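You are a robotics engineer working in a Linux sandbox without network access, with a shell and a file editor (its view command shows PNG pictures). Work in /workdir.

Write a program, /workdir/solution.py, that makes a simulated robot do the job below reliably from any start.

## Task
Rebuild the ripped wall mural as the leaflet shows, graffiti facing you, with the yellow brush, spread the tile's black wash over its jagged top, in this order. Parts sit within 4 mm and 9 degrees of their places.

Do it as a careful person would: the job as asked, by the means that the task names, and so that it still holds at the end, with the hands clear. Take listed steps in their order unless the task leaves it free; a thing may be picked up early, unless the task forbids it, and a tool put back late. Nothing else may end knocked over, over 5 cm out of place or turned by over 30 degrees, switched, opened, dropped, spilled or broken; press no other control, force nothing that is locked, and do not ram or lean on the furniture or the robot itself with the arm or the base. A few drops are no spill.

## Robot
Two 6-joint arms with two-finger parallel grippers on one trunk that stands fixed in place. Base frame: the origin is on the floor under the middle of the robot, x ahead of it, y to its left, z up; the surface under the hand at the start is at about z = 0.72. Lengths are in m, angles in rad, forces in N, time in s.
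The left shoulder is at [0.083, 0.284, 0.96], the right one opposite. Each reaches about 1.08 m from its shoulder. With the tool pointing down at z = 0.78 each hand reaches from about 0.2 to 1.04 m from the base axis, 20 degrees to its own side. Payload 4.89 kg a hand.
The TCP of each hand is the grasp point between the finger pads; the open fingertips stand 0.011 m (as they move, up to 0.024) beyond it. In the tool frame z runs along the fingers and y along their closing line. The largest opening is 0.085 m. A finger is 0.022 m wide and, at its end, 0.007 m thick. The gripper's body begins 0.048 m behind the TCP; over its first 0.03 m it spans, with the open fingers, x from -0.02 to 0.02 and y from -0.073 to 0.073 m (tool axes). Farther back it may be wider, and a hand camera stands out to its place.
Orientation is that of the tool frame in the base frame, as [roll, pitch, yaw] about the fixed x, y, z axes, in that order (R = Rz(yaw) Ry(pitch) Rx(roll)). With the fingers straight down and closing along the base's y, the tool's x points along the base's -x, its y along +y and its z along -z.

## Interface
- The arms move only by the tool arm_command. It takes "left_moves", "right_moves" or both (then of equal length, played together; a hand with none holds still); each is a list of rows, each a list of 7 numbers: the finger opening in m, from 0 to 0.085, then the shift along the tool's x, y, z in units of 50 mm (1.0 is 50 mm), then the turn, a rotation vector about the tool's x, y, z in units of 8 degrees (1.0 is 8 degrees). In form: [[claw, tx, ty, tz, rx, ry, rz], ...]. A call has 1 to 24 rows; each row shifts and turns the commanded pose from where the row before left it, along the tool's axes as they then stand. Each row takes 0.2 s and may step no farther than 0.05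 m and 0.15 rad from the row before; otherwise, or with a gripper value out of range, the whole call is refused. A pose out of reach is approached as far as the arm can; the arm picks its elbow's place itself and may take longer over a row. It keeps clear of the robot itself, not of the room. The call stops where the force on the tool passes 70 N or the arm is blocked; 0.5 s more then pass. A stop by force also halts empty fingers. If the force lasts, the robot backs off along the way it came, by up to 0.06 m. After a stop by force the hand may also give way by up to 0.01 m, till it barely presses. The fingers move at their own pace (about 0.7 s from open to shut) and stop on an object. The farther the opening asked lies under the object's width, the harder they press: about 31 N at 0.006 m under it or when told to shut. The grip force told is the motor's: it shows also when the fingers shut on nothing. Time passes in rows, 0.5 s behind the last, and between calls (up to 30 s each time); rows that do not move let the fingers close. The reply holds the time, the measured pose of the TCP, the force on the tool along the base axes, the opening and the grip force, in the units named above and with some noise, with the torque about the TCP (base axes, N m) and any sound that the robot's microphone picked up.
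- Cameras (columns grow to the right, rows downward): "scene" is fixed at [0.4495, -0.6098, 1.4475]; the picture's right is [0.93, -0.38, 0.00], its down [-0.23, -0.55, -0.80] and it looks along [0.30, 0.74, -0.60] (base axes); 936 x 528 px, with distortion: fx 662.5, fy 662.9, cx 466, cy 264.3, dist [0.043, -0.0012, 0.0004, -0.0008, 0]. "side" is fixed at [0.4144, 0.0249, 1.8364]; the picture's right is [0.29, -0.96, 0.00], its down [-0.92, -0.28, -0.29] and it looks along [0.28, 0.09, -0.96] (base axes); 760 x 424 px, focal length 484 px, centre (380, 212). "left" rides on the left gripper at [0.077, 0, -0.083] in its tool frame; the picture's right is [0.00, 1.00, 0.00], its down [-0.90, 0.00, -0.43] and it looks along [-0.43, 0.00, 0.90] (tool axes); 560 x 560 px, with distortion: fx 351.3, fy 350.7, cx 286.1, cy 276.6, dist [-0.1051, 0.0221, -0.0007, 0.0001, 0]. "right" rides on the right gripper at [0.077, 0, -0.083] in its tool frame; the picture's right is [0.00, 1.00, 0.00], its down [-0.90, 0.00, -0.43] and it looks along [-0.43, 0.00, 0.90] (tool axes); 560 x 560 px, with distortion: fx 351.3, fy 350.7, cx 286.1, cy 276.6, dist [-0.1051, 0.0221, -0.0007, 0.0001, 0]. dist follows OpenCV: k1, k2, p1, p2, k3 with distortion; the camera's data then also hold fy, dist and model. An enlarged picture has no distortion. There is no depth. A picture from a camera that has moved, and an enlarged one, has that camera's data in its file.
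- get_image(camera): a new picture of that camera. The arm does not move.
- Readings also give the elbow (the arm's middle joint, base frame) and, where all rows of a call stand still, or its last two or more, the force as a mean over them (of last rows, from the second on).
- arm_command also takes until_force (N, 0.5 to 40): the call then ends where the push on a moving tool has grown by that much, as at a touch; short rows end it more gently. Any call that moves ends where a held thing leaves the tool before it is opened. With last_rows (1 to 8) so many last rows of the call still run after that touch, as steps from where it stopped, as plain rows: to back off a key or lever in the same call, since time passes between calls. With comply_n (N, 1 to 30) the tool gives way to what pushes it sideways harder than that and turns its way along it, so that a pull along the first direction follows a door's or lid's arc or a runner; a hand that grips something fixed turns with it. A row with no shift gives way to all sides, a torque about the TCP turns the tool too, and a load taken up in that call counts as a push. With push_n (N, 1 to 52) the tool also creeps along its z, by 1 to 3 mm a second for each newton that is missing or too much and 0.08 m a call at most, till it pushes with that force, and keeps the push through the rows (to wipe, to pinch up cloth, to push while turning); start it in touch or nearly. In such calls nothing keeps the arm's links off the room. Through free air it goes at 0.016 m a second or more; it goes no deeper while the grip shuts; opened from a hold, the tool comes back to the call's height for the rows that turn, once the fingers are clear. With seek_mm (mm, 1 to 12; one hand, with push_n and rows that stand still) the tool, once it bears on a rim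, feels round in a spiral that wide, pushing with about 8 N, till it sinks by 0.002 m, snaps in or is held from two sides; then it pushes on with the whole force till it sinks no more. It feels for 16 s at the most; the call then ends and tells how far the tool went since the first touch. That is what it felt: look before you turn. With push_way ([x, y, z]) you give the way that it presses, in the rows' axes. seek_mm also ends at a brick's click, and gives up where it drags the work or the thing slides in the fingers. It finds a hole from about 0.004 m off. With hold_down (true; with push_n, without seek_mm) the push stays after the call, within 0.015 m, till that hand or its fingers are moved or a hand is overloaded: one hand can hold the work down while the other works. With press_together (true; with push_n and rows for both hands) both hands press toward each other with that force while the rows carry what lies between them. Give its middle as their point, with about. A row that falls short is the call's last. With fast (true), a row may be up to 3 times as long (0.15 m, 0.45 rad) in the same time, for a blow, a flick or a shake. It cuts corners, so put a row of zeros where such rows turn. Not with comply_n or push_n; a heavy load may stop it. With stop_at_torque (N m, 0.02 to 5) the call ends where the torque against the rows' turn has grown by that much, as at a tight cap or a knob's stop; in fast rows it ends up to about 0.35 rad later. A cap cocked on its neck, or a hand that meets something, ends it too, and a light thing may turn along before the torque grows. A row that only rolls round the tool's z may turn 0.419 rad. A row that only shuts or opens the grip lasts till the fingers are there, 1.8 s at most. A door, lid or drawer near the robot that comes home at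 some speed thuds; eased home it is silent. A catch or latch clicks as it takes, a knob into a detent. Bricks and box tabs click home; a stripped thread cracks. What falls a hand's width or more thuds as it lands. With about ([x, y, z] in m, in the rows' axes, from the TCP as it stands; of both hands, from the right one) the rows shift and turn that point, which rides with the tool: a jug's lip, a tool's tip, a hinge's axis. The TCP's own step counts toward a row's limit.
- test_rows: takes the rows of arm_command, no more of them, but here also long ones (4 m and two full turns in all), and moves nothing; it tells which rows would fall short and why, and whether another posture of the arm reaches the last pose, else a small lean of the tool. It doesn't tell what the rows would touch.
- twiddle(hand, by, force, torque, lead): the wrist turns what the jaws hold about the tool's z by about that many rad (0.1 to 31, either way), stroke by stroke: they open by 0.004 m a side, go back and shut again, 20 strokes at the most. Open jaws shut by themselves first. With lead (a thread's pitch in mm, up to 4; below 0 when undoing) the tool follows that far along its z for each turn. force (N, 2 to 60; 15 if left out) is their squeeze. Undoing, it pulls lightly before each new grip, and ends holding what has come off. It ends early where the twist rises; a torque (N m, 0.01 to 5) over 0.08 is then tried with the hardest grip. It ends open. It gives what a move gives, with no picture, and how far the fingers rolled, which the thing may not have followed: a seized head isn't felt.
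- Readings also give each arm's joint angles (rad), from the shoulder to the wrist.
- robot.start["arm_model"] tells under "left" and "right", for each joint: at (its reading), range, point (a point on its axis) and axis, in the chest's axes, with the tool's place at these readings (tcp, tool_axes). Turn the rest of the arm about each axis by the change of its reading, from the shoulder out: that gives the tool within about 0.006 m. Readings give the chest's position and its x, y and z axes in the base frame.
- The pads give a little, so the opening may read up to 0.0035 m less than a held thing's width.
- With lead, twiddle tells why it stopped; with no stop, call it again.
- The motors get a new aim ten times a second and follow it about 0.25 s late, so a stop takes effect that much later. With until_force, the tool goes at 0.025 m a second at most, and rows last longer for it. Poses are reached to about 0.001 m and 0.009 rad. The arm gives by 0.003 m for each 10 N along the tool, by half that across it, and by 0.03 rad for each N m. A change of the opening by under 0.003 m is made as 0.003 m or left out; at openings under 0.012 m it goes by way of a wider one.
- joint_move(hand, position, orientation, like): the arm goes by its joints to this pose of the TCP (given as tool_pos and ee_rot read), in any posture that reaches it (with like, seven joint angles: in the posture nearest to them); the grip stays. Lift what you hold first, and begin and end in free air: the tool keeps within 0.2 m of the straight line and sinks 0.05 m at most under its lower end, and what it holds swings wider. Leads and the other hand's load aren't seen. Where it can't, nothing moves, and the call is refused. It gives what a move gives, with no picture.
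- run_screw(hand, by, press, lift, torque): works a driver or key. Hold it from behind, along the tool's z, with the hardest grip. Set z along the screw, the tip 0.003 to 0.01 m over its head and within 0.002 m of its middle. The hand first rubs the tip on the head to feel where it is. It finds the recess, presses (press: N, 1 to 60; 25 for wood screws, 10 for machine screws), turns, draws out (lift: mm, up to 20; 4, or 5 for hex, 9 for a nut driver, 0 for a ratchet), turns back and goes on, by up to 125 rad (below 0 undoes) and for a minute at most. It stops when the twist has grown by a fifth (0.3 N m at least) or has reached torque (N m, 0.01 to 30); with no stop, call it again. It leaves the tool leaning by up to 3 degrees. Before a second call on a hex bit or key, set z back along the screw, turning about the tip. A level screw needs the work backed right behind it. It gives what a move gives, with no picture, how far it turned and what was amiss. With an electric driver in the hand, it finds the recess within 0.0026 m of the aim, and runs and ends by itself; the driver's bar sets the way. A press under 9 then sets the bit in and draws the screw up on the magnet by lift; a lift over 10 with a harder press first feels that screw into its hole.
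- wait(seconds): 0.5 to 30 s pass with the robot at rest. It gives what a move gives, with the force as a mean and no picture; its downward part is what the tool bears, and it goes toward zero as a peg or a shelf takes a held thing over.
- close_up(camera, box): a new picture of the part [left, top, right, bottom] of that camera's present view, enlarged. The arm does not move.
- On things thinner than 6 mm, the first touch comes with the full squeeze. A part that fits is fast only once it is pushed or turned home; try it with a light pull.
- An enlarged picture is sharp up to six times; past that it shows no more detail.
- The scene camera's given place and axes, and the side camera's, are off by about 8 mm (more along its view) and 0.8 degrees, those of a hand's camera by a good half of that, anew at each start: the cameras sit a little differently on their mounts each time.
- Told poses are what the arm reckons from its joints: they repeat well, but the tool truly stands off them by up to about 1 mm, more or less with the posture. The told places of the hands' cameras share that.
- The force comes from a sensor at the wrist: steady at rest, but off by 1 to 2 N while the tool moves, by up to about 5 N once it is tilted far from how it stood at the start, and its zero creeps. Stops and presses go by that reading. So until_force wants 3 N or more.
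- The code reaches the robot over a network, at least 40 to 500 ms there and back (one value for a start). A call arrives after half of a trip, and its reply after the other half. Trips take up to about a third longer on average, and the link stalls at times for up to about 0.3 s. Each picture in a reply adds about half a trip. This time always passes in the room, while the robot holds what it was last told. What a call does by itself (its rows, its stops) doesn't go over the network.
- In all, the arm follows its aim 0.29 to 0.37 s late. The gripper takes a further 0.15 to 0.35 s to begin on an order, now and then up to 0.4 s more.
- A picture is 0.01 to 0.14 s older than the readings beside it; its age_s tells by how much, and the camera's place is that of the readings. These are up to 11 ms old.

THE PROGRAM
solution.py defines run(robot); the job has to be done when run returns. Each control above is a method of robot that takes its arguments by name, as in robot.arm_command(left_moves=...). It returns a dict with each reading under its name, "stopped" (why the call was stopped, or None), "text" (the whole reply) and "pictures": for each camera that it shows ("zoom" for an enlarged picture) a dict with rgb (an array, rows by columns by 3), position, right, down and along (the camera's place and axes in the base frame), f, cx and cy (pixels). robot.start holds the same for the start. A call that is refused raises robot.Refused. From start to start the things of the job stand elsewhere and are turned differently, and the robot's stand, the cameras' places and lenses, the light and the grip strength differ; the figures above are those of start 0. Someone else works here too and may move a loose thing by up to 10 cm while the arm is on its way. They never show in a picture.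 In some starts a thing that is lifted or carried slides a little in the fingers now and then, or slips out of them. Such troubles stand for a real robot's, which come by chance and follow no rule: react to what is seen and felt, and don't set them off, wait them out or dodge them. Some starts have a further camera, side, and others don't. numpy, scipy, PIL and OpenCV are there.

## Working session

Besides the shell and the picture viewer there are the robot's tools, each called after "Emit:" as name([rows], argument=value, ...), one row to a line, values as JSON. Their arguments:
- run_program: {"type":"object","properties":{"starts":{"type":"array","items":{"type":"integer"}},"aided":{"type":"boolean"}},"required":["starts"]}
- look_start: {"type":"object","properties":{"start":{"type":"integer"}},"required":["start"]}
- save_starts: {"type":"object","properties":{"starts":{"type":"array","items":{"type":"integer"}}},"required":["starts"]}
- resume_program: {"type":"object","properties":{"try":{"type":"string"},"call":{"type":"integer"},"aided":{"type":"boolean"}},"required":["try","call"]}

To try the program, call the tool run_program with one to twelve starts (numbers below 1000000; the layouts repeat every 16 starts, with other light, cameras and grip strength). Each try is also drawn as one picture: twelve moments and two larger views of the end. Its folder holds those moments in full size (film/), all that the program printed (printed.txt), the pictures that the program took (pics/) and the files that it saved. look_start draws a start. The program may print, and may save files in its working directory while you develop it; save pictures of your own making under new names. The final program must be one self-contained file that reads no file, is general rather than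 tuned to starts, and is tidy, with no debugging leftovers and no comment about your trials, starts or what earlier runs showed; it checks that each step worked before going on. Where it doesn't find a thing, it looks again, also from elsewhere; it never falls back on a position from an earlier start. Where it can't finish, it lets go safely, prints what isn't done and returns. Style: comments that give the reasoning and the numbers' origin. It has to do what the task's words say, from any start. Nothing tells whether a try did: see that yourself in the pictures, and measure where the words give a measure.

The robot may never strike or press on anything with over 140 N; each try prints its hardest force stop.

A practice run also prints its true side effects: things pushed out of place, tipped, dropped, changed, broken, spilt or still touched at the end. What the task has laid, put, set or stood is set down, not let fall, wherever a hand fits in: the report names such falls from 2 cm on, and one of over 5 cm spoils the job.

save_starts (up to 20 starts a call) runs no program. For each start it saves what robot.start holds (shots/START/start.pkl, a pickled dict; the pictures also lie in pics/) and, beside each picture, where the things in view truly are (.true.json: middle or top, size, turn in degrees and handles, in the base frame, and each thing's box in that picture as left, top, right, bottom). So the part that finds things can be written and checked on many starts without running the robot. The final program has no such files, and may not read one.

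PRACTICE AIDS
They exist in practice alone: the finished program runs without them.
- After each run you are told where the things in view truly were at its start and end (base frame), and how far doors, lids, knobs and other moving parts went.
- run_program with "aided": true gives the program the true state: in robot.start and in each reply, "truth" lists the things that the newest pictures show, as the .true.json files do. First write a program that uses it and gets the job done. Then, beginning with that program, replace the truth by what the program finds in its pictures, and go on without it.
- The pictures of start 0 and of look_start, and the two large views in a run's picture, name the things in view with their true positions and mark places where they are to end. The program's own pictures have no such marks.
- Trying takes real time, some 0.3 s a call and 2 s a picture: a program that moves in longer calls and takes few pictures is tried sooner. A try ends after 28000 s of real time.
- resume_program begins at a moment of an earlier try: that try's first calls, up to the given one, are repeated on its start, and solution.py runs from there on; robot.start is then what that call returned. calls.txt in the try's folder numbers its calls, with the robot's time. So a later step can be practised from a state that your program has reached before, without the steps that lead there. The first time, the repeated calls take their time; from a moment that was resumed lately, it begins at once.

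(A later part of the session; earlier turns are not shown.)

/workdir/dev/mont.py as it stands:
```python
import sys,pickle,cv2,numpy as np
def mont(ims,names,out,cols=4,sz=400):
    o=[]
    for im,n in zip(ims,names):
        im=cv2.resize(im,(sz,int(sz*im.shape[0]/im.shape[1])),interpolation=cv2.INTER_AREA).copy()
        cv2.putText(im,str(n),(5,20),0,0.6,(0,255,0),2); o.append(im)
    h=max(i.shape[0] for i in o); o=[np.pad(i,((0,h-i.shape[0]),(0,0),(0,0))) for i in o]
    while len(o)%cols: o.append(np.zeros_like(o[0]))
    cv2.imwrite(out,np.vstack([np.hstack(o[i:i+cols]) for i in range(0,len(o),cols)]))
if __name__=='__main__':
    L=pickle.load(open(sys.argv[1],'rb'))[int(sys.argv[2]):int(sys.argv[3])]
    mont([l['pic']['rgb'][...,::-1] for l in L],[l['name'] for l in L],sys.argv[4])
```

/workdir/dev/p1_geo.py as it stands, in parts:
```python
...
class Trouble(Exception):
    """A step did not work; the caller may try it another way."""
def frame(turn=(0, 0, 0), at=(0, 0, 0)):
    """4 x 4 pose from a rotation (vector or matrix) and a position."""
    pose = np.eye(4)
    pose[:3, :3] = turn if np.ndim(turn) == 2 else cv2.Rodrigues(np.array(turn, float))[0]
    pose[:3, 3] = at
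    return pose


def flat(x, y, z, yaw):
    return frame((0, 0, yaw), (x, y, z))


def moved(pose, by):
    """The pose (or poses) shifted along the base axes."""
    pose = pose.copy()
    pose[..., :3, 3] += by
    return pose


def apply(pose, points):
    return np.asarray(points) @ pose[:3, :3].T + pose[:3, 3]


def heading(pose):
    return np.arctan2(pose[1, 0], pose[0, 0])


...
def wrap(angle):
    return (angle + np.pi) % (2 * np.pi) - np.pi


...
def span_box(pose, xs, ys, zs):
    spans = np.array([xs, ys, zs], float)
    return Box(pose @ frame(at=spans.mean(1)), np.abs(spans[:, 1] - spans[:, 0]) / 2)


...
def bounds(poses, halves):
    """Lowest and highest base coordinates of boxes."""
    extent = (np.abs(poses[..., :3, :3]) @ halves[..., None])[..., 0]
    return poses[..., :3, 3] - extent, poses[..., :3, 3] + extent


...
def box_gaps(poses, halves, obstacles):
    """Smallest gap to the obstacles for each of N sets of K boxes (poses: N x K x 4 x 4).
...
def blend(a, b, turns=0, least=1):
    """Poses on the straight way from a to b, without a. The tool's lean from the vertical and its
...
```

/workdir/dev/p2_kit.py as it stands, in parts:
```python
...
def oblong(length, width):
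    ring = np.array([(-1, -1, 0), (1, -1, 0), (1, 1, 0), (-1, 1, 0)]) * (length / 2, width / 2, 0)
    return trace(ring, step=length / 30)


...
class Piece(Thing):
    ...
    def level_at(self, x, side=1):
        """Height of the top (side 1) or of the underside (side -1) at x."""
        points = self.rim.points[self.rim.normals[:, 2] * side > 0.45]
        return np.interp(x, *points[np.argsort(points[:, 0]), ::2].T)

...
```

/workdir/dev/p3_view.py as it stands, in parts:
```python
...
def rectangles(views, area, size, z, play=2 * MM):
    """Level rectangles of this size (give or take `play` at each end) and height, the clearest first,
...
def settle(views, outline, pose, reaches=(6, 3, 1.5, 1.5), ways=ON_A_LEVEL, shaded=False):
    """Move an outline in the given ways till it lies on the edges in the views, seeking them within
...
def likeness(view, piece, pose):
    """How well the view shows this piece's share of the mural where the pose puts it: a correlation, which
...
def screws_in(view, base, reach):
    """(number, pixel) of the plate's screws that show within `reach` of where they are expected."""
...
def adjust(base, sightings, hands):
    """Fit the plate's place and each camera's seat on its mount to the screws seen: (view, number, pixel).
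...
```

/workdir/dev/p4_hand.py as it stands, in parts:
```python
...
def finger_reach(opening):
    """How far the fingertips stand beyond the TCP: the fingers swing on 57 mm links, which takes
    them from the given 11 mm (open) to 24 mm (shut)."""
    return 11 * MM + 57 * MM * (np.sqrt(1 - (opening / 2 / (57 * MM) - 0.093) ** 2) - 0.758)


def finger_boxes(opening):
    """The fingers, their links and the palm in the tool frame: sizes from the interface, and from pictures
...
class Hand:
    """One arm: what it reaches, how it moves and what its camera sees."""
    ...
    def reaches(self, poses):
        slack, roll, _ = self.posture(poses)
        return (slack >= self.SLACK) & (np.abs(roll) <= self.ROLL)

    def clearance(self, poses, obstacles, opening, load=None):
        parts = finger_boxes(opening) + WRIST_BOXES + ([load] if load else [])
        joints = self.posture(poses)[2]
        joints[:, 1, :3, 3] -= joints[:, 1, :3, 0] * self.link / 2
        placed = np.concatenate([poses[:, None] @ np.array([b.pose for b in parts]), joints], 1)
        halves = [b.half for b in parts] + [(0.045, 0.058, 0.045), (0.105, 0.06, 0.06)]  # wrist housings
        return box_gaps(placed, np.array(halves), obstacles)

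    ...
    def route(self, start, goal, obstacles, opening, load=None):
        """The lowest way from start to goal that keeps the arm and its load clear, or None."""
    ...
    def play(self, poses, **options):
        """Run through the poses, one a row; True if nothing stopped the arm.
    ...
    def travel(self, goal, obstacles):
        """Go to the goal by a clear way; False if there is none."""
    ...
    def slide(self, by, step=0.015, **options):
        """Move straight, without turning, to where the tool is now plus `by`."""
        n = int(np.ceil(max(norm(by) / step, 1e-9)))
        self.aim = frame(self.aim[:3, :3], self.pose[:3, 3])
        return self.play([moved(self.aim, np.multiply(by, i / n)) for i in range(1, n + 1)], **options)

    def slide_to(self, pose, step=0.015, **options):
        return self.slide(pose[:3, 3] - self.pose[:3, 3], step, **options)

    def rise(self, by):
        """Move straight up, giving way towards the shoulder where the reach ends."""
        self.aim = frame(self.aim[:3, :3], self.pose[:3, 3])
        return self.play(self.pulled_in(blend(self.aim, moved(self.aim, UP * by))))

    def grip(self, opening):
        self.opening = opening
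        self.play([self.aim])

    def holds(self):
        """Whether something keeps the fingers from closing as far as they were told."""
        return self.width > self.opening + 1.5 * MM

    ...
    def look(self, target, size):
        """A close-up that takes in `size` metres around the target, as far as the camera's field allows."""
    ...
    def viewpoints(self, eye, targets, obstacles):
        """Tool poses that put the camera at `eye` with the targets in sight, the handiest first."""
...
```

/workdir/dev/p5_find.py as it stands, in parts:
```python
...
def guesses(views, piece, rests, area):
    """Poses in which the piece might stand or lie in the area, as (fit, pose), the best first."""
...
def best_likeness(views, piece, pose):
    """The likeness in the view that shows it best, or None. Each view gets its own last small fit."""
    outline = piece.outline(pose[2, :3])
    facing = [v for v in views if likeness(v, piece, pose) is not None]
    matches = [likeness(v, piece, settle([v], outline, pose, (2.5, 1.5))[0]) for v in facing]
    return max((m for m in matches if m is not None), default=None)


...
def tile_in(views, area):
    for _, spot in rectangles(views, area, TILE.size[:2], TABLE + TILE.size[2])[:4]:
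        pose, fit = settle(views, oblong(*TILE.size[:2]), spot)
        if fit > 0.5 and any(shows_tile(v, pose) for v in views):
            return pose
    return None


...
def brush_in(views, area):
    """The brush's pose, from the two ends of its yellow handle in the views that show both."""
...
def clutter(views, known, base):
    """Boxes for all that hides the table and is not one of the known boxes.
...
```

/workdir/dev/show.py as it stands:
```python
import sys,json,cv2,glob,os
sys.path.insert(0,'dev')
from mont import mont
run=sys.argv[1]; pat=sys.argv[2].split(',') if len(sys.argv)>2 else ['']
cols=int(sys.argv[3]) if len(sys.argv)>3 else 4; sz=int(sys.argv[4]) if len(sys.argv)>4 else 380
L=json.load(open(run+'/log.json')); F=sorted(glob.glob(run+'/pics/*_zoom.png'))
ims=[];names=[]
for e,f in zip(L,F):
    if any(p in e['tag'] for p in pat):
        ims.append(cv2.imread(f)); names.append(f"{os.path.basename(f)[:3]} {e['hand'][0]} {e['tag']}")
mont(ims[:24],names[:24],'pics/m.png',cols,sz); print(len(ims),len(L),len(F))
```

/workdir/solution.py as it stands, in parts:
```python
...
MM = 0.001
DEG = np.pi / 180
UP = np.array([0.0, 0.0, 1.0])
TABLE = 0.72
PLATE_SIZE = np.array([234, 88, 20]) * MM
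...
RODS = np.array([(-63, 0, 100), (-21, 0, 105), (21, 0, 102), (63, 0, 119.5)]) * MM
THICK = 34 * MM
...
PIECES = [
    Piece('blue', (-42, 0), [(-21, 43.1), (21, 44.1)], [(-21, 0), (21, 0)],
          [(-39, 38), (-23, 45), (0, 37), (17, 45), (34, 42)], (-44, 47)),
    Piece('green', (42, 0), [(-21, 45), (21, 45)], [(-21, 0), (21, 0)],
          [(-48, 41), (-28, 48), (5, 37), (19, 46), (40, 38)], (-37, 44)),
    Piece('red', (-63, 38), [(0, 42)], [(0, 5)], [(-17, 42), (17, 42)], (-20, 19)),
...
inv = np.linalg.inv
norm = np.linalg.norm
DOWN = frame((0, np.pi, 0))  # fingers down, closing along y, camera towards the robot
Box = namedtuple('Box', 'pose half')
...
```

View /workdir/runs/002_start0/pics/001_zoom.png

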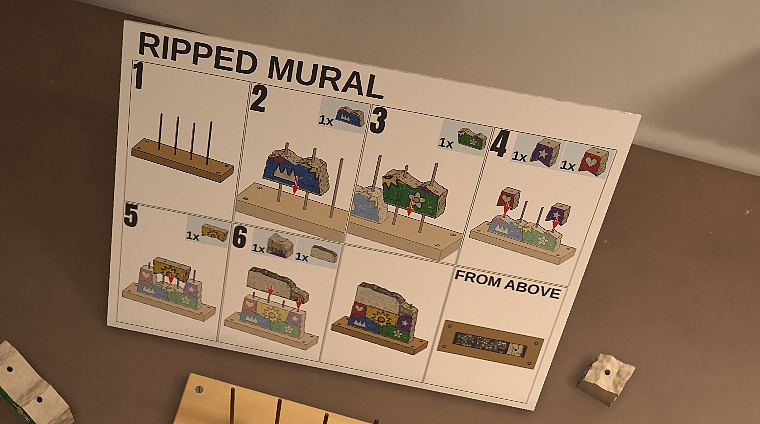

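```bash
cd /workdir && python3 dev/show.py runs/017_start0 dry,lane,shut,dip 5 380; cat runs/017_start0/printed.txt | cut -c1-200; python3 -c "
import cv2;print(cv2.imread('runs/015_start9/pics/'+sorted(__import__('os').listdir('runs/015_start9/pics'))[31].replace('json','png')).shape)"
```

```text
20 22 22
w 0.0133 30.4
tile at [ 0.65   -0.1993  0.7277] [ 0.6 -1.2  2.1] [ 0.9 -1.1  2. ]
lane 0 touch [-55.    0.1  53. ] ([59.3, 0.5, 40.6], [-0.3, 0.8, -0.4], None)
lane -0.01 touch [-54.  -10.   52.7] ([59.5, -10.0, 41.4], [-0.1, 0.3, -0.4], None)
lane 0.01 touch [-54.2  10.4  52.8] ([59.2, 10.5, 41.0], [-0.2, 0.8, -0.1], None)
lane 0 touch [-54.2   0.2  52.8] ([59.0, 0.8, 39.6], [0.1, -0.1, -0.5], None)
lane -0.01 touch [-54.  -10.3  52.8] ([59.1, -10.0, 41.0], [0.6, 0.3, -0.5], None)
lane 0.01 touch [-54.5   9.5  52.9] ([58.6, 10.0, 41.4], [-0.1, 0.2, 0.4], None)
tile at [ 0.6504 -0.1997  0.7279] [ 0.7 -1.   1.2] [ 1.1 -1.2  2.5]
lane 0 touch [-55.   -0.3  52.8] ([58.7, 0.4, 39.6], [-0.3, 0.7, -0.6], None)
lane -0.01 touch [-54.1 -10.   52.8] ([59.3, -10.0, 40.4], [0.2, 0.6, 0.2], None)
lane 0.01 touch [-54.    9.8  52.4] ([59.4, 9.9, 40.8], [0.0, -0.3, -0.3], None)
tile at [ 0.6507 -0.1995  0.7276] [ 0.8 -1.   1.2] [ 0.9 -0.3  2.8]
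lane 0 touch [-54.7  -0.   52.7] ([59.3, 0.8, 40.3], [-0.7, 0.0, -0.9], None)
lane -0.01 touch [-53.8  -9.3  53. ] ([59.3, -8.8, 41.0], [-0.2, 0.7, -0.2], None)
lane 0.01 touch [-53.9   9.3  52.7] ([59.1, 10.3, 40.4], [0.1, 0.5, -0.3], None)
{'name': 'yellow brush', 'centre': [0.805, 0.191, 1.006], 'size': [0.19, 0.016, 0.016], 'yaw': 176.0, 'tilt': 86, 'foot_top_z': [0.911, 1.101]}
(560, 560, 3)
```

View /workdir/pics/m.png

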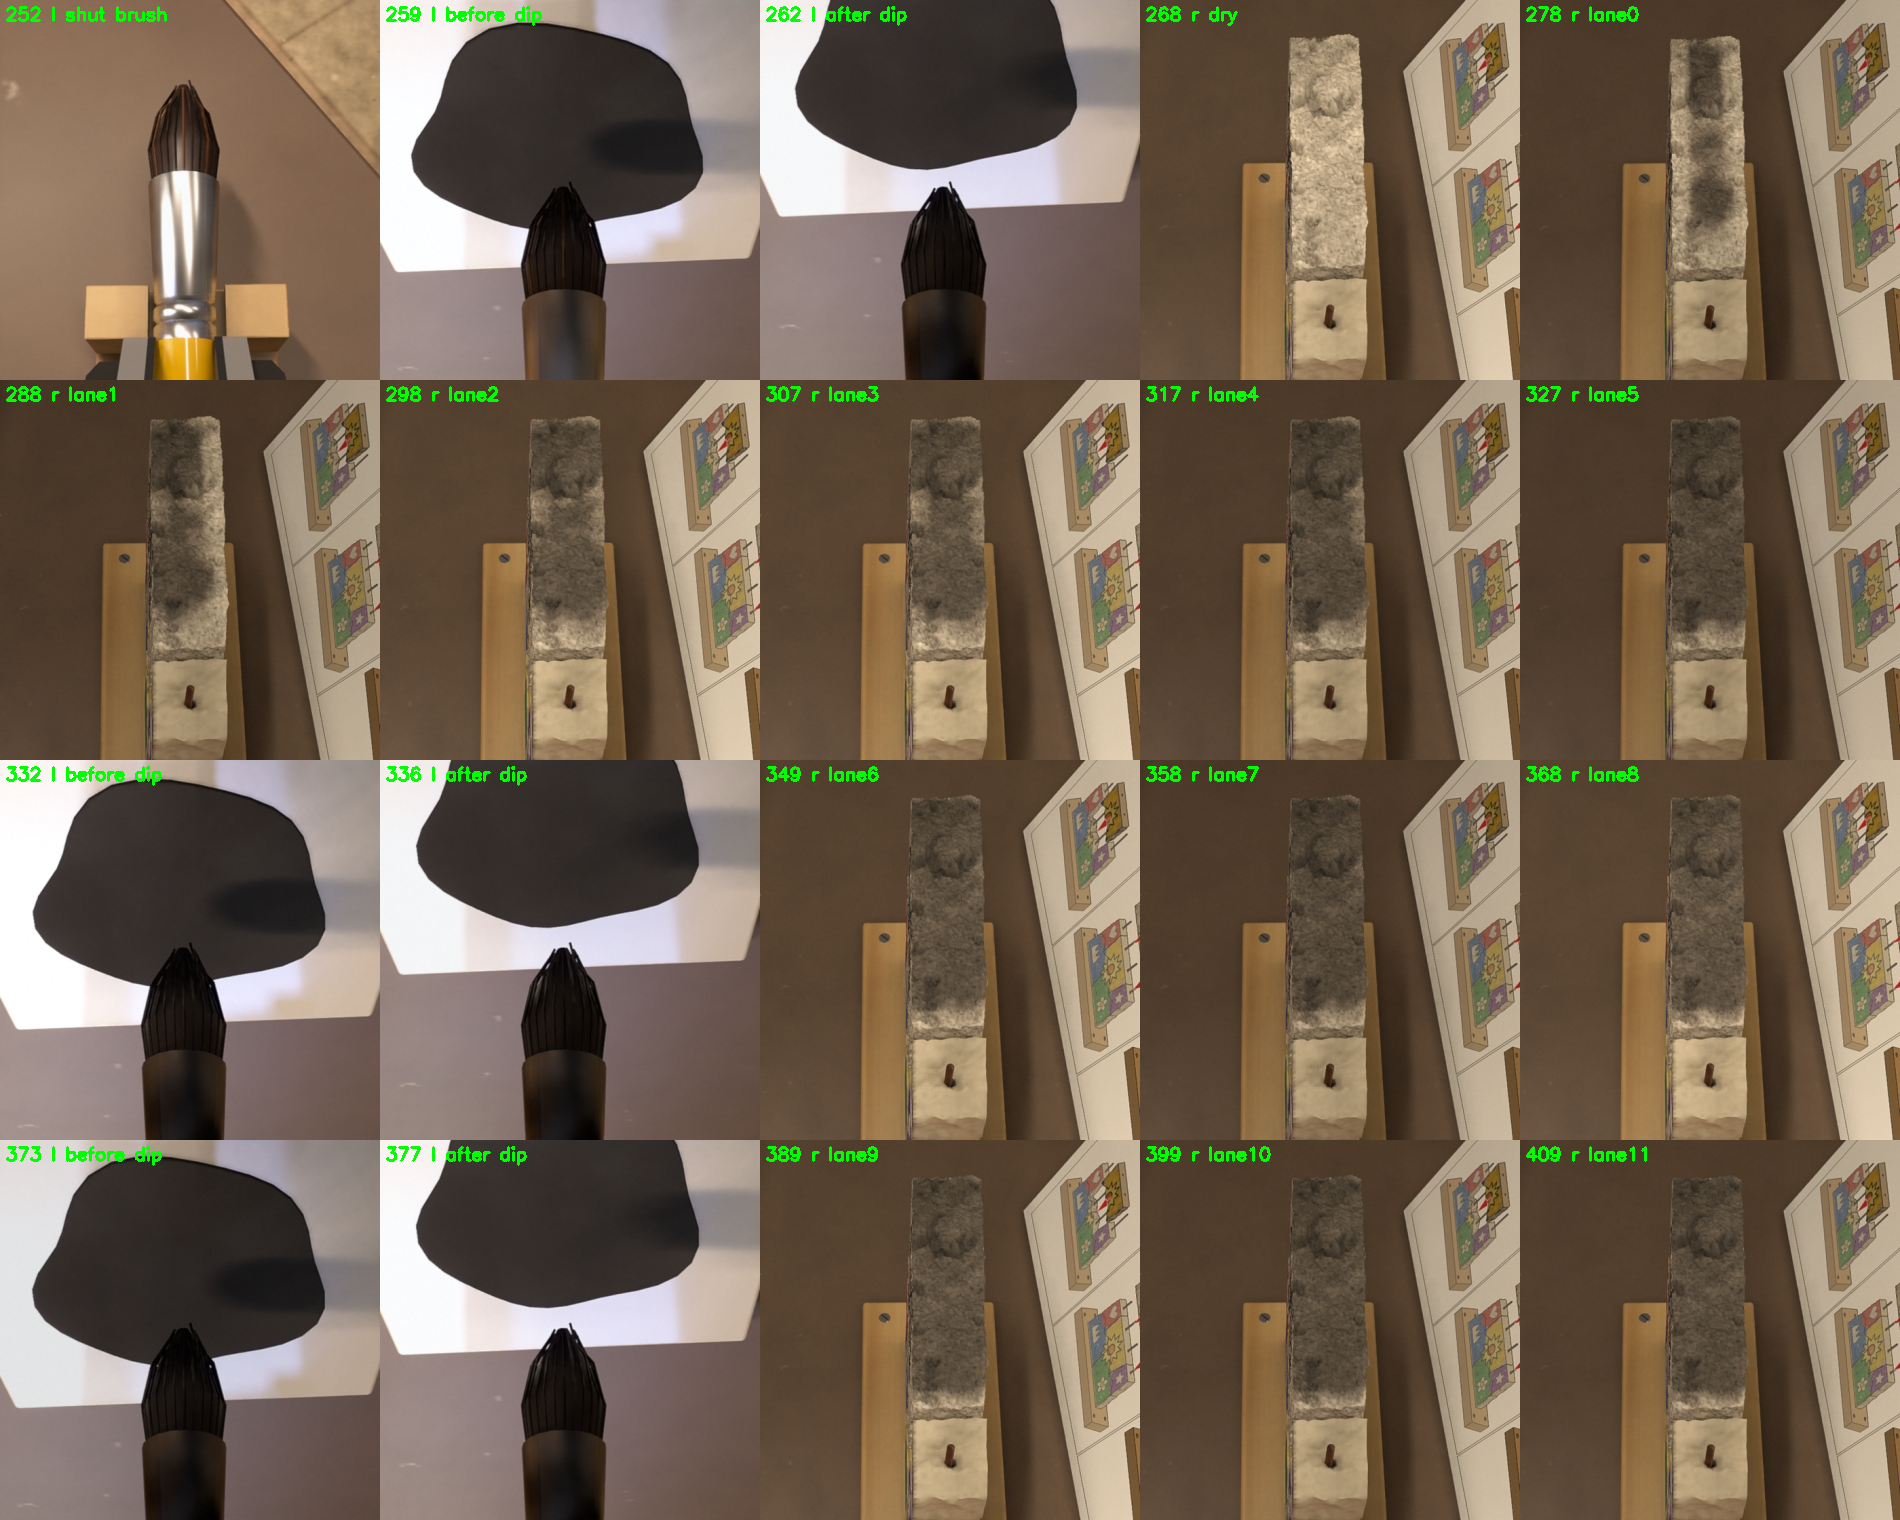

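```bash
cd /workdir && cat > dev/p6_grasp.py <<'E'


# ---------------------------------------------------------------- grasps

Grasps = namedtuple('Grasps', 'tools costs width')  # tool poses in the thing's frame; a cost of 5 is poor
Take = namedtuple('Take', 'cost hand tool width lift')
ROOM = 18 * MM  # the fingers come down this much wider than what they take
LIFT = 0.07  # clears the tallest piece (56 mm)
SAG = 12 * MM  # allowance for a thing that has slid in the fingers: half a pad


def pinch(turn, lean, point, width):
    """The tool pose that puts the pads' middle, 11 mm behind the fingertips, at the point."""
    return frame(turn, point) @ DOWN @ frame((0, lean, 0)) @ frame(at=(0, 0, 11 * MM - finger_reach(width)))


def corner_drop(lean):
    """How far the lowest corner of a leaning finger lies under the pad's middle."""
    return 11 * MM * (np.cos(lean) + abs(np.sin(lean)))


def upright_grasps(piece):
    """By the faces, from above. Deep, central and steep grasps cost least, as the piece slides least in them;
    but the rods rise past the lowest pieces into the palm unless the hand leans or holds them high."""
    xs = np.arange(-30, 31, 6) * MM if len(piece.holes) > 1 else (0,)
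    found = []
    for x, depth in product(xs, np.arange(-2, 15, 2) * MM):
        z = piece.level_at(x + np.linspace(-11, 11, 5) * MM).mean() - depth
        for side, lean in product((0, np.pi), np.arange(-40, 41, 10) * DEG):
            if z - corner_drop(lean) > 3 * MM:  # a negative lean lowers the camera, which then sees less
                cost = max(lean, -2 * lean) / (30 * DEG) + abs(x) / (25 * MM) + (14 * MM - depth) / (10 * MM)
                found.append((pinch((0, 0, side), lean, (x, 0, z), THICK), cost))
    return Grasps(*map(np.array, zip(*found)), THICK)


def turning_grasps(piece, pose):
    """From all round one level closing line, about which a fallen piece can be turned: through its faces if
    these stand upright, else across its outline (a long piece's length is more than the fingers open)."""
    middle, width, turn = piece.middle, THICK, np.eye(4)
    if abs(pose[2, 1]) > 0.7:
        axis = 2 if len(piece.holes) > 1 else 0
        turn = frame((np.pi / 2, 0, 0) if axis else (0, 0, np.pi / 2))
        points = piece.rim.points
        under_pads = points[np.abs(points[:, 2 - axis] - middle[2 - axis]) < 11 * MM, axis]
        width, middle = np.ptp(under_pads), middle.copy()
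        middle[axis] = under_pads.min() + width / 2
    found = []
    for side, lean, back in product((0, np.pi), np.arange(0, 360, 10) * DEG, np.arange(0, 37, 4) * MM):
        tool = pinch((turn @ frame((0, 0, side)))[:3, :3], lean, middle, width) @ frame(at=(0, 0, -back))
        pads = apply(tool, (0, 0, finger_reach(width) - 11 * MM))
        palm = finger_boxes(width)[0]
        free = box_gaps((tool @ palm.pose)[None, None], palm.half[None], [piece.box(np.eye(4))])[0]
        if free > 5 * MM and (np.abs(pads - piece.middle) < piece.size / 2 - 3 * MM).all():
            found.append((tool, back / (20 * MM)))
    return Grasps(*map(np.array, zip(*found)), width)


def turns_to_upright(piece, pose):
    """How many quarter turns in the fingers it takes to stand the piece up."""
    if abs(pose[2, 1]) > 0.7:
        return 2 if len(piece.holes) > 1 else 1
    return 0 if pose[2, 2] > 0.9 else 2 if pose[2, 2] < -0.7 else 1


HANDLE_WIDTH = 13.3 * MM
# For painting, the hand leans back along the brush on its rest, between the posts, so that the bristles lie
# before the camera and the brush can later stand upright with the hand clear of the wall.
BRUSH_LEAN = 42 * DEG
PAINTING_GRASPS = Grasps(np.array([pinch((0, 0, np.pi), BRUSH_LEAN, (x * MM, 0, MM), HANDLE_WIDTH) for x in (15, 8)]),
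                         np.array([0.0, 1.0]), HANDLE_WIDTH)
# From the bare table only the fingers' ends get round it.
GATHERING_GRASPS = Grasps(*map(np.array, zip(*[
    (pinch((0, 0, side), lean, (x, 0, corner_drop(lean) - 5 * MM), HANDLE_WIDTH), abs(lean) / 0.3 + abs(x) / 0.02)
    for side, lean, x in product((0, np.pi), np.arange(-20, 21, 10) * DEG, np.arange(-30, 16, 15) * MM)])),
    HANDLE_WIDTH)


def takes(hands, thing, pose, grasps, obstacles, further_costs=None):
    """Ways to take the thing from this pose, the cheapest first and one for each hand and attitude.
    The hand comes and leaves straight from above, or else along its fingers."""
    tools, box, best = pose @ grasps.tools, thing.box(pose), {}
    steep = tools[:, 2, 2] < -0.45
    along = tools[:, :3, 2] / np.minimum(tools[:, 2:3, 2], -0.45)
    for hand, (lifts, cost) in product(hands, ((0 * along + UP * LIFT, 0), (along * LIFT, 0.3))):
        costs = cost + grasps.costs + (further_costs[hand] if further_costs else 0)
        usable = np.flatnonzero(steep & np.isfinite(costs) & hand.reaches(tools) & hand.reaches(moved(tools, lifts)))
        # The table's height is known well, so a quarter of the gap to other things will do there.
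        gaps = 4 * hand.clearance(tools[usable], [TABLE_BOX], grasps.width)
        for part in (0, 0.3, 0.65, 1):
            by = lifts[usable] * part
            gaps = np.minimum(gaps, hand.clearance(moved(tools[usable], by), obstacles, grasps.width + ROOM))
            if part and cost:
                dragged = moved(np.tile(box.pose, (len(by), 1, 1)), by)
                gaps = np.minimum(gaps, box_gaps(dragged[:, None], box.half[None], obstacles))
        for i, gap in zip(usable[gaps > 2 * MM], gaps[gaps > 2 * MM]):
            take = Take(costs[i] + max(0, 10 * MM - gap) / (4 * MM), hand, grasps.tools[i], grasps.width, lifts[i])
            if kind(take) not in best or take.cost < best[kind(take)].cost:
                best[kind(take)] = take
    return sorted(best.values(), key=lambda take: take.cost)


def kind(take):
    return take.hand.side, *(take.tool[:3, :3] * 100).round().astype(int).ravel()


def load_of(thing, held):
    """The room that a held thing needs, in the tool frame."""
    box = thing.box(held)
    return Box(box.pose, box.half + SAG)


def entry_heights(piece):
    """How high over its seat the piece is when each of its holes meets its rod's tip."""
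    tips = np.interp(piece.holes + piece.seat[0, 3], RODS[:, 0], RODS[:, 2])
    return tips - piece.seat[2, 3] - piece.level_at(piece.holes, -1)


def over_rods(piece):
    """A height over its seat at which the piece can be carried across its rods."""
    return entry_heights(piece).max() + SAG + 16 * MM
E
cat > dev/p7_job.py <<'E'


# ---------------------------------------------------------------- the bench

# Beside the shoulders and over everything on the table; there an arm is out of the other's way.
PARKED = {'left': moved(DOWN, (0.42, 0.42, 1.08)), 'right': moved(DOWN, (0.42, -0.5, 1.08))}
ALIKE = 0.5  # a piece's own graffiti correlates with the leaflet's by over 0.6, anything else by under 0.35


class Bench:
    """What is known of the table, and the looking that keeps it up to date."""

    def __init__(self, robot):
        self.hands = [Hand(robot, side) for side in ('left', 'right')]
        self.base = None  # the plate's pose
        self.home = None  # the pose of the brush on its rest
        self.where = {}  # poses of the things found
        self.built = []
        self.unsure = set()  # pieces known by their outline alone
        self.upset = set()  # pieces that may have fallen over
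        self.front = 0.4  # the table's near edge
        self.clutter = [span_box(np.eye(4), (self.front, 2), (-2, 2), (TABLE, TABLE + 0.25))]  # till it is seen
        self.surveys = 0

    def known(self, but=None):
        boxes = [thing.box(pose) for thing, pose in self.where.items() if thing is not but]
        if self.base is not None:
            boxes.append(Box(moved(self.base, -UP * PLATE_SIZE[2] / 2), PLATE_SIZE / 2))
            boxes += [span_box(self.base, (x - 2 * MM, x + 2 * MM), (-2 * MM, 2 * MM), (0, z)) for x, _, z in RODS]
        if self.home is not None:
            boxes += [span_box(self.home, *np.array(spans) * MM) for spans in REST]
        return boxes

    def obstacles(self, but=None):
        return self.known(but) + self.clutter

    def gap(self, thing, pose, obstacles):
        box = thing.box(pose)
        return box_gaps(box.pose[None, None], box.half[None], obstacles)[0]

    # -- getting about

    def park(self, hand):
        parked = PARKED[hand.side]
        if norm(hand.pose[:3, 3] - parked[:3, 3]) > 0.01 and not hand.travel(parked, self.obstacles()):
            raise Trouble(f'the {hand.side} hand has no clear way back')

    def go(self, hand, goal, but=None):
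        """One arm works at a time."""
        self.park(self.hands[hand is self.hands[0]])
        if not hand.travel(goal, self.obstacles(but)):
            raise Trouble(f'the {hand.side} hand has no clear way')

    def view(self, eyes, target, size, hands=None, yaw=None):
        """A close-up of the target from the first of the eyes that a camera gets to, or None.
        The hand that is out already is asked first."""
        obstacles = self.obstacles()
        hands = hands or sorted(self.hands, key=lambda hand: -hand.pose[0, 3])
        for eye, hand in product(eyes, hands):
            spread = min(0.35 * size, 0.3 * norm(np.subtract(eye, target)))
            poses = hand.viewpoints(np.array(eye), target + spread * np.r_[np.eye(3)[:2], -np.eye(3)[:2]], obstacles)
            if yaw is not None:
                poses = sorted(poses, key=lambda pose: abs(wrap(heading(pose @ DOWN) - yaw)))
            for pose in poses[:3]:
                if hand.route(hand.aim, pose, obstacles, hand.opening) is not None:
                    self.go(hand, pose)
                    return hand.look(target, size)
        return None

    def view_face(self, piece, pose, slopes):
        """A close-up of the graffiti from 0.27 m, looking down by one of the slopes (degrees)."""
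        out, side = -pose[:3, 1], np.cross(UP, pose[:3, 1])
        if out[2] < -0.5:
            return None
        target = apply(pose, piece.middle) + out * THICK / 2
        eyes = [target + 0.27 * (out * np.cos(slope * DEG) + UP * np.sin(slope * DEG)) + side * shift
                for shift in (0, 0.1, -0.1) for slope in slopes]
        return self.view(eyes, target, piece.size[0] + 0.06)

    # -- the plate

    def find_plate(self):
        for hand, y in zip(self.hands * 2, (0.15, -0.15, 0.35, 0.05)):
            view = self.view([(0.62, y, 1.2)], np.array([0.82, y, TABLE]), 0.9, [hand])
            if view is None:
                continue
            area = (0.55, 1.05), (y - 0.32, y + 0.32)
            for _, spot in rectangles([view], area, PLATE_SIZE[:2], TABLE + PLATE_SIZE[2], 4 * MM)[:2]:
                pose, fit = settle([view], oblong(*PLATE_SIZE[:2]), spot)
                pose = pose if pose[0, 1] > 0 else pose @ frame((0, 0, np.pi))  # the graffiti is to face the robot
                if fit > 0.4 and len(screws_in(view, pose, 6 * MM)) >= 2:
                    self.base = pose
                    self.clutter = unseen_clutter(pose, self.front)
                    if self.calibrate():
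                        return
        raise Trouble('the plate with the rods was not found')

    def calibrate(self):
        """Each camera looks at the plate's screws from far and near, turned different ways. That tells the
        errors of its mount apart from each other and from the plate's place."""
        views = []
        for hand, end in zip(self.hands, (-1, 1)):
            for eye, target, size, yaw in (((0, -0.13, 0.34), 0, 0.3, 0), ((0.04, -0.04, 0.36), 0, 0.3, -90),
                                           ((0.12, -0.06, 0.25), 0.103, 0.13, 90), ((0.16, -0.02, 0.22), 0.103, 0.13, -135),
                                           ((0.13, -0.1, 0.22), 0.103, 0.13, 0)):
                eyes = apply(self.base, np.multiply(eye, (end, 1, 1)) + np.outer((0, 0.04), (0, -1, 1)))
                views.append(self.view(eyes, apply(self.base, (end * target, 0, 0)), size, [hand], -end * yaw * DEG))
        for reach in (18 * MM, 3 * MM):
            sightings = [(view, *screw) for view in views if view for screw in screws_in(view, self.base, reach)]
            if min(sum(view.hand is hand for view, _, _ in sightings) for hand in self.hands) < 6:
                return False
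            self.base, misfit = adjust(self.base, sightings, self.hands)
        return misfit < 0.6 * MM

    # -- the loose things

    def survey(self):
        """Look the table over from ten places, each time from slightly different ones, and find every loose thing."""
        self.clutter = self.clutter + unseen_clutter(self.base, self.front)[:1]
        nudge = 0.04 * np.array([np.sin(2 * self.surveys), np.sin(4 * self.surveys), 0])
        self.surveys += 1
        views = []
        for i, left in enumerate((-0.42, -0.21, 0, 0.21, 0.42)):
            for ahead in (-0.11, 0.13)[::(-1) ** i]:
                target = self.base[:3, 3] + (ahead, left, 0) + nudge
                eye = self.base[:3, 3] + (0.75 * ahead - 0.11, min(0.85 * left, 0.3), 0.41) + nudge
                views.append(self.view(eye - np.outer((0, 0.06, 0.12), (1, 0, 0)), target, 0.44,
                                       self.hands[::1 if left > -0.1 else -1]))
        views = [view for view in views if view]
        area = self.base[0, 3] + np.array([-0.3, 0.34]), self.base[1, 3] + np.array([-0.55, 0.58])
        for thing in [thing for thing in self.where if thing not in self.built]:
            pose = find_again(views, thing, self.where.pop(thing))
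            if pose is not None and thing not in self.upset | self.unsure:
                self.where[thing] = pose
        if TILE not in self.where and (pose := tile_in(views, area)) is not None:
            self.where[TILE] = pose
        if BRUSH not in self.where and (pose := brush_in(views, area)) is not None:
            self.measure_brush(pose, area)
        self.identify(views, area)
        self.clutter, self.front = clutter(views, self.known(), self.base)

    def measure_brush(self, pose, area):
        """Two looks from either side give its height, and so tell whether it lies on its rest."""
        target, side = apply(pose, (-0.02, 0, 0)), np.cross(UP, pose[:3, 0])
        pair = [self.view(target + sign * 0.08 * side + np.outer((0, 0.05, 0.1), (-1, 0, 0)) + UP * 0.32, target, 0.24)
                for sign in (-1, 1)]
        pose = brush_in(pair, area) if all(pair) else None
        if pose is None:
            return
        for level in (TABLE + BRUSH.high[2], ON_REST):
            if abs(pose[2, 3] - level) < 7 * MM and abs(pose[2, 0]) < 4 * DEG:
                pose = flat(*pose[:2, 3], level, heading(pose))
        self.where[BRUSH] = pose
        if pose[2, 3] == ON_REST:
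            self.home = pose

    def identify(self, views, area):
        """Outlines tell where a piece might be; its graffiti tells which piece it is and which way it faces."""
        hunches = sorted(((fit, piece, pose) for piece in PIECES if piece not in self.where
                          for fit, pose in guesses(views, piece, piece.rests[:None if piece in self.upset else 1], area)),
                         key=lambda hunch: -hunch[0])
        likely = [piece.box(pose) for fit, piece, pose in hunches if fit > 0.6]
        self.clutter = clutter(views, self.known() + likely, self.base)[0] + unseen_clutter(self.base, self.front)[:1]

        def still_open(hunches):
            return ((fit, piece, pose) for fit, piece, pose in hunches
                    if piece not in self.where and self.gap(piece, pose, self.known()) > -4 * MM)

        self.unsure, closer, unseen = set(), [], []
        for _, piece, pose in still_open(hunches):
            if best_likeness(views, piece, pose) > ALIKE:
                self.where[piece] = pose
        for fit, piece, pose in still_open(hunches):
            if fit > 0.55 and best_likeness(closer, piece, pose) <= ALIKE:
                view = self.view_face(piece, pose, (60, 70))  # steeply, over its neighbours
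                closer += [view] if view else []
                unseen += [] if view else [(fit, piece, pose)]
            if best_likeness(closer, piece, pose) > ALIKE:
                self.where[piece] = pose
        self.upset -= set(self.where)
        # A face that no camera gets to see is looked at once the piece has been brought nearer.
        for fit, piece, pose in still_open(unseen + hunches):
            if fit > 0.65:
                self.where[piece] = pose
                self.unsure.add(piece)

    def height_on_rods(self, piece):
        """How far over its seat the piece's graffiti shows; None if it is not on its rods."""
        seat = self.base @ piece.seat
        view = self.view_face(piece, seat, (35, 45, 55))
        if view is None:
            raise Trouble('no camera gets to see the wall')
        match, height = max((likeness(view, piece, seat @ frame(at=(x, 0, z))) or 0, z)
                            for x in np.arange(-3, 3.1, 1.5) * MM for z in np.arange(-4, 40) * MM)
        return height if match > ALIKE else None


# ---------------------------------------------------------------- the job

# Where to try a piece on its rods (mm along and across the wall): a hole leaves its rod about 1 mm all round.
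SEARCH = np.array([(0, 0), (1.3, 0), (-1.3, 0), (0, 1.2), (0, -1.2), (1.3, 1.2), (-1.3, 1.2), (1.3, -1.2),
                   (-1.3, -1.2), (2.6, 0), (-2.6, 0), (2.6, 1.2), (-2.6, -1.2), (2.6, -1.2), (-2.6, 1.2),
                   (3.9, 0), (-3.9, 0), (0, 2.4), (0, -2.4)]) * MM


class Job(Bench):
    def __init__(self, robot):
        super().__init__(robot)
        self.failures = Counter()  # of each kind of grasp on the thing in hand, so that another is tried
        self.dry = None  # the jagged top before the wash
        self.passes = 0
        self.washed = False

    # -- choosing a way

    def seat_costs(self, hand, piece, grasps):
        """For each grasp, how tight it is to slide the piece down and to let it go; inf if impossible."""
        tools, costs = self.base @ piece.seat @ grasps.tools, np.full(len(grasps.tools), np.inf)
        usable = hand.reaches(tools) & hand.reaches(moved(tools, UP * over_rods(piece)))
        gaps = np.min([hand.clearance(moved(tools[usable], UP * z), self.obstacles(piece), opening)
                       for z in (0, 0.015, 0.04) for opening in (THICK, THICK + ROOM)], 0)
        costs[usable] = np.where(gaps > 1.9 * MM, np.maximum(0, 5 * MM - gaps) / (10 * MM), np.inf)
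        return costs

    def takes(self, thing, pose, grasps, further_costs=None):
        found = takes(self.hands, thing, pose, grasps, self.obstacles(thing), further_costs)
        return sorted((take._replace(cost=take.cost + self.failures[kind(take)]) for take in found),
                      key=lambda take: take.cost)

    def can_carry(self, thing, take, goal):
        """Whether there is a clear way to the thing, and with it to the goal."""
        hand, over = take.hand, moved(self.where[thing] @ take.tool, take.lift)
        load = load_of(thing, inv(take.tool))
        return (hand.route(over, goal @ take.tool, self.obstacles(thing), take.width, load) is not None
                and hand.route(hand.aim, over, self.obstacles(), take.width + ROOM) is not None)

    def stopovers(self, piece, grasps, rests):
        """Ways to set the piece down on a free spot before or beside the plate, in one of the rests,
        as (take, pose), near spots first."""
        obstacles, pose = self.obstacles(piece), self.where[piece]
        spots = [self.base @ flat(x, y, -PLATE_SIZE[2], yaw * DEG) for x in np.arange(-0.32, 0.33, 0.04)
                 for y in np.arange(-0.2, -0.03, 0.03) for yaw in (0, 30, -30, 90, -90, 180)]
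        spots.sort(key=lambda spot: norm(spot[:3, 3] - pose[:3, 3]) + 0.05 * abs(heading(inv(self.base) @ spot)))
        poses = np.array([spot @ moved(rest, -apply(rest, piece.middle) * (1, 1, 0)) for rest in rests for spot in spots])
        boxes = poses @ frame(at=piece.middle)
        poses = poses[(box_gaps(boxes[:, None], piece.size[None] / 2, obstacles) > 0.022)
                      & (bounds(boxes, piece.size / 2)[0][:, 0] > self.front + 0.03)
                      & (norm(poses[:, :2, 3] - pose[:2, 3], axis=1) > 0.03)]
        for take in self.takes(piece, pose, grasps):
            hand, tools = take.hand, poses @ take.tool
            fits = (tools[:, 2, 2] < -0.45) & hand.reaches(tools) & hand.reaches(moved(tools, UP * LIFT))
            fits[fits] = hand.clearance(tools[fits], [TABLE_BOX], take.width) > MM
            fits[fits] = hand.clearance(tools[fits], obstacles, take.width + ROOM) > 0.01
            for spot in poses[fits][:24:3]:
                if self.can_carry(piece, take, moved(spot, UP * LIFT)):
                    yield take, spot

    def plan(self, piece):
        """The next move for this piece, as (take, pose); no pose means onto its rods."""
        pose, grasps = self.where[piece], upright_grasps(piece)
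        turns = turns_to_upright(piece, pose)
        if turns:
            grasps = turning_grasps(piece, pose)
            better = [rest for rest in piece.rests if turns_to_upright(piece, rest) < turns]
            same = [max(piece.rests, key=lambda rest: rest[2, :3] @ pose[2, :3])]
            moves = chain(self.stopovers(piece, grasps, better), self.stopovers(piece, grasps, same))
        elif piece in self.unsure:
            moves = self.stopovers(piece, grasps, piece.rests[:1])
        else:
            # Straight onto the rods, unless a stopover allows a much better grasp.
            seat_costs = {hand: self.seat_costs(hand, piece, grasps) for hand in self.hands}
            over = moved(self.base @ piece.seat, UP * over_rods(piece))
            direct = [(take, None) for take in islice((take for take in self.takes(piece, pose, grasps, seat_costs)
                                                       if self.can_carry(piece, take, over)), 1)]
            if direct and direct[0][0].cost < 5:
                return direct[0]
            moves = chain(((take, spot) for take, spot in islice(self.stopovers(piece, grasps, piece.rests[:1]), 40)
                           if any(then.cost < 4.5 for then in self.takes(piece, spot, grasps, seat_costs))), direct)
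        for move in moves:
            return move
        raise Trouble(f'no hand gets at the {piece.name}')

    # -- taking and setting down

    def close_in(self, thing, take):
        """Bring the open fingers round the thing; returns its pose as seen from just above."""
        hand, pose = take.hand, self.where[thing]
        hand.opening = take.width + ROOM
        self.go(hand, moved(pose @ take.tool, take.lift))

        def seen(pose):
            return find_again([hand.look(apply(pose, thing.middle), thing.size[0] + 0.04)], thing, pose, near=True)

        # It may be moved at any time, so look from above and again from below. If the hand's shadow
        # spoils the second look but the first holds once more, the thing is there.
        for last in (False, True):
            pose = seen(pose)
            if pose is None:
                break
            there = (hand.play(blend(hand.aim, moved(pose @ take.tool, take.lift * 0.75)))
                     and hand.slide_to(pose @ take.tool, 5 * MM, until_force=6))
            if there and (last or seen(pose) is not None):
                return pose
            hand.slide_to(moved(pose @ take.tool, take.lift))
        raise Trouble(f'the {thing.name} is not where it was seen')

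    @contextmanager
    def holding(self, thing, take):
        """Take the thing up and give its pose in the tool frame. If it is still in the hand when trouble
        ends the block, it is set down where it came from."""
        hand = take.hand
        self.failures[kind(take)] += 1
        pose = self.close_in(thing, take)
        origin = hand.aim
        # Closing centres the thing between the pads and lines it up with them.
        held = frame(inv(take.tool)[:3, :3], (inv(hand.pose) @ pose)[:3, 3] * (1, 0, 1))
        del self.where[thing]
        self.upset.add(thing)
        try:
            hand.load = load_of(thing, held)
            hand.close_on(take.width)
            if not (hand.holds() and hand.slide(take.lift) and hand.holds()):
                raise Trouble(f'the {thing.name} did not come up')
            yield held
        except Trouble as trouble:
            hand.grip(hand.opening)
            if not hand.holds():
                hand.load = None
                raise Trouble(f'the {thing.name} is not in the fingers any more') from trouble
            hand.rise(max(0, SAFE_HEIGHT - hand.pose[2, 3]))
            self.set_down(hand, origin, take.lift)
            raise
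        self.upset.discard(thing)
        self.failures.clear()

    def set_down(self, hand, tool, lift=UP * LIFT):
        self.go(hand, moved(tool, lift))
        slow = lift / LIFT * (SAG + 3 * MM)
        if hand.slide(slow - lift, 5 * MM, until_force=6):
            hand.slide(-1.6 * slow, 1.5 * MM, until_force=4)
        if not hand.holds():
            raise Trouble('the fingers are empty')
        hand.release()
        hand.slide_to(moved(tool, lift))

    def retreat(self):
        """Let go of whatever is still held, on what lies under it, and lift the hands clear."""
        for hand in self.hands:
            if hand.load is not None and hand.holds():
                hand.slide(UP * (TABLE - hand.pose[2, 3]), 3 * MM, until_force=4)
                hand.release()
            hand.load = None
            if hand.pose[2, 3] < SAFE_HEIGHT:
                hand.rise(SAFE_HEIGHT - hand.pose[2, 3])

    # -- building

    def mount(self, hand, piece, held):
        """Thread the held piece onto its rods by touch, slide it home and let go."""
        seat, entries = self.base @ piece.seat, entry_heights(piece)
        self.go(hand, moved(seat, UP * over_rods(piece)) @ inv(held))
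        free = hand.force

        def way_to(x, y, z):
            return apply(seat, (x, y, z)) - (hand.pose @ held)[:3, 3]

        def go_to_height(z, step, **options):
            done = hand.slide(UP * way_to(0, 0, z)[2], step, **options)
            if not hand.holds():
                raise Trouble(f'the {piece.name} slipped out')
            return done

        for x, y in SEARCH:
            hand.slide(way_to(x, y, entries.max() + SAG + 2 * MM), 3 * MM)
            if go_to_height(entries.min() - 7 * MM, 1.5 * MM, until_force=6):
                break
            go_to_height(entries.max() + SAG + 2 * MM, 0.01)
        else:
            raise Trouble(f'the {piece.name} does not go onto its rods')
        for _ in range(5):
            if go_to_height(min(SAG + 3 * MM, entries.min() - 7 * MM), 5 * MM, until_force=10):
                break
            hand.slide((hand.force - free) * (1, 1, 0) * 0.15 * MM)  # the arm gives 0.15 mm a newton sideways
        else:
            raise Trouble(f'the {piece.name} binds on its rods')
        go_to_height(-5 * MM, MM, until_force=5)
        hand.release()
        hand.rise(way_to(0, 0, over_rods(piece))[2])

    def press(self, piece, height):
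        """Push down a piece that has stayed high, with the fingertips on its top, astride the rods."""
        seat, obstacles = self.base @ piece.seat, self.obstacles(piece)
        for hand, lean, side in product(self.hands, np.array([0, 20, 40]) * DEG, (0, np.pi)):
            tool = seat @ pinch((0, 0, side), lean, (0, 0, piece.level_at(0) + corner_drop(lean)), 0.014)
            ends = np.array([tool, moved(tool, UP * (height + 0.03))])
            if hand.reaches(ends).all() and hand.clearance(ends, obstacles, 0.014).min() > 3 * MM:
                hand.opening = 0.014
                self.go(hand, moved(ends[1], UP * 0.04))
                hand.slide(-UP * (height + 0.075), 2 * MM, until_force=15)
                hand.rise(height + 0.07)
                return

    def check_seat(self, piece):
        """Whether the piece sits on its rods, after pressing it home if need be. The picture tells its height
        to about 1.5 mm."""
        height = self.height_on_rods(piece)
        for _ in range(2):
            if height is not None and height > 3 * MM:
                self.where[piece] = moved(self.base @ piece.seat, UP * height)
                self.press(piece, height)
                height = self.height_on_rods(piece)
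        if height is None or height > 4 * MM:
            self.where.pop(piece, None)
            return False
        self.where[piece] = self.base @ piece.seat
        self.built.append(piece)
        return True

    def build(self, piece):
        """One move towards having the piece on its rods."""
        if piece not in self.where:
            if self.check_seat(piece):  # it may have dropped onto them
                return
            self.upset.add(piece)
            raise Trouble(f'the {piece.name} was not found')
        take, spot = self.plan(piece)
        with self.holding(piece, take) as held:
            if spot is None:
                self.mount(take.hand, piece, held)
            else:
                self.set_down(take.hand, spot @ inv(held))
        self.where[piece] = self.base @ piece.seat if spot is None else spot
        if spot is None:
            if not self.check_seat(piece):
                raise Trouble(f'the {piece.name} does not show on its rods')
            return
        view = self.view_face(piece, spot, (60, 70))
        pose = find_again([view], piece, spot) if view else None
        if pose is None or best_likeness([view], piece, pose) <= ALIKE:
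            self.upset.add(piece)
            raise Trouble(f'the {piece.name} does not show where it was set down')
        self.where[piece] = pose
        self.unsure.discard(piece)

    # -- painting

    def carry_brush_home(self):
        for take in self.takes(BRUSH, self.where[BRUSH], GATHERING_GRASPS):
            if take.hand.reaches((self.home @ take.tool)[None])[0] and self.can_carry(BRUSH, take, moved(self.home, UP * LIFT)):
                with self.holding(BRUSH, take) as held:
                    self.set_down(take.hand, self.home @ inv(held))
                return
        raise Trouble('no hand gets at the brush')

    def paint(self):
        """One move towards having the top washed and the brush back on its rest."""
        if BRUSH not in self.where or self.home is None or TILE not in self.where and not self.washed:
            raise Trouble('the brush on its rest or the tile was not found')
        if self.where[BRUSH] is not self.home:
            self.carry_brush_home()
        else:
            painter = Painter(self)
            over = moved(painter.upright, apply(self.where[TILE], UP * 0.2))
            for take in self.takes(BRUSH, self.home, PAINTING_GRASPS):
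                if self.can_carry(BRUSH, take, over @ inv(take.tool)):
                    break
            else:
                raise Trouble('no hand gets at the brush')
            with self.holding(BRUSH, take) as held:
                origin = moved(take.hand.aim, -take.lift)
                painter.wash(take.hand, held)
                self.set_down(take.hand, origin, take.lift)
        self.measure_brush(self.home, self.home[:2, 3:] + (-0.2, 0.2))
        if self.where.get(BRUSH) is not self.home:
            raise Trouble('the brush does not show on its rest')

    # -- the whole

    def persist(self, step, done):
        """Repeat a step till it is done. After trouble things may have moved, so the table is looked over anew."""
        stale = not self.surveys
        for attempt in range(10):
            try:
                if stale:
                    self.survey()
                step()
                stale = False
            except Trouble as trouble:
                print(f'{trouble}; looking again')
                self.retreat()
                stale = True
            if done():
                return
        raise Trouble('ten attempts were not enough')

    def work(self):
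        self.find_plate()
        for piece in PIECES:
            self.persist(lambda: self.build(piece), lambda: piece in self.built)
        self.persist(self.paint, lambda: self.washed and self.where.get(BRUSH) is self.home)


def run(robot):
    job = Job(robot)
    try:
        job.work()
        print('The mural is rebuilt and its top is washed.')
    except Trouble as trouble:
        left = [f'mounting the {piece.name}' for piece in PIECES if piece not in job.built]
        print(f'Gave up: {trouble}. Not done:', ', '.join(left + ['the wash'] * (not job.washed)) or 'putting the brush back')
        job.retreat()
    for hand in job.hands:
        with suppress(Trouble):
            job.park(hand)
E
```

```text
(no output)
```

```bash
cd /workdir && wc -l dev/p?_*.py && tail -20 dev/p7_job.py
```

```text
  121 dev/p1_geo.py
  158 dev/p2_kit.py
  211 dev/p3_view.py
  215 dev/p4_hand.py
  129 dev/p5_find.py
  120 dev/p6_grasp.py
  514 dev/p7_job.py
 1468 total

    def work(self):
        self.find_plate()
        for piece in PIECES:
            self.persist(lambda: self.build(piece), lambda: piece in self.built)
        self.persist(self.paint, lambda: self.washed and self.where.get(BRUSH) is self.home)


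def run(robot):
    job = Job(robot)
    try:
        job.work()
        print('The mural is rebuilt and its top is washed.')
    except Trouble as trouble:
        left = [f'mounting the {piece.name}' for piece in PIECES if piece not in job.built]
        print(f'Gave up: {trouble}. Not done:', ', '.join(left + ['the wash'] * (not job.washed)) or 'putting the brush back')
        job.retreat()
    for hand in job.hands:
        with suppress(Trouble):
            job.park(hand)
```

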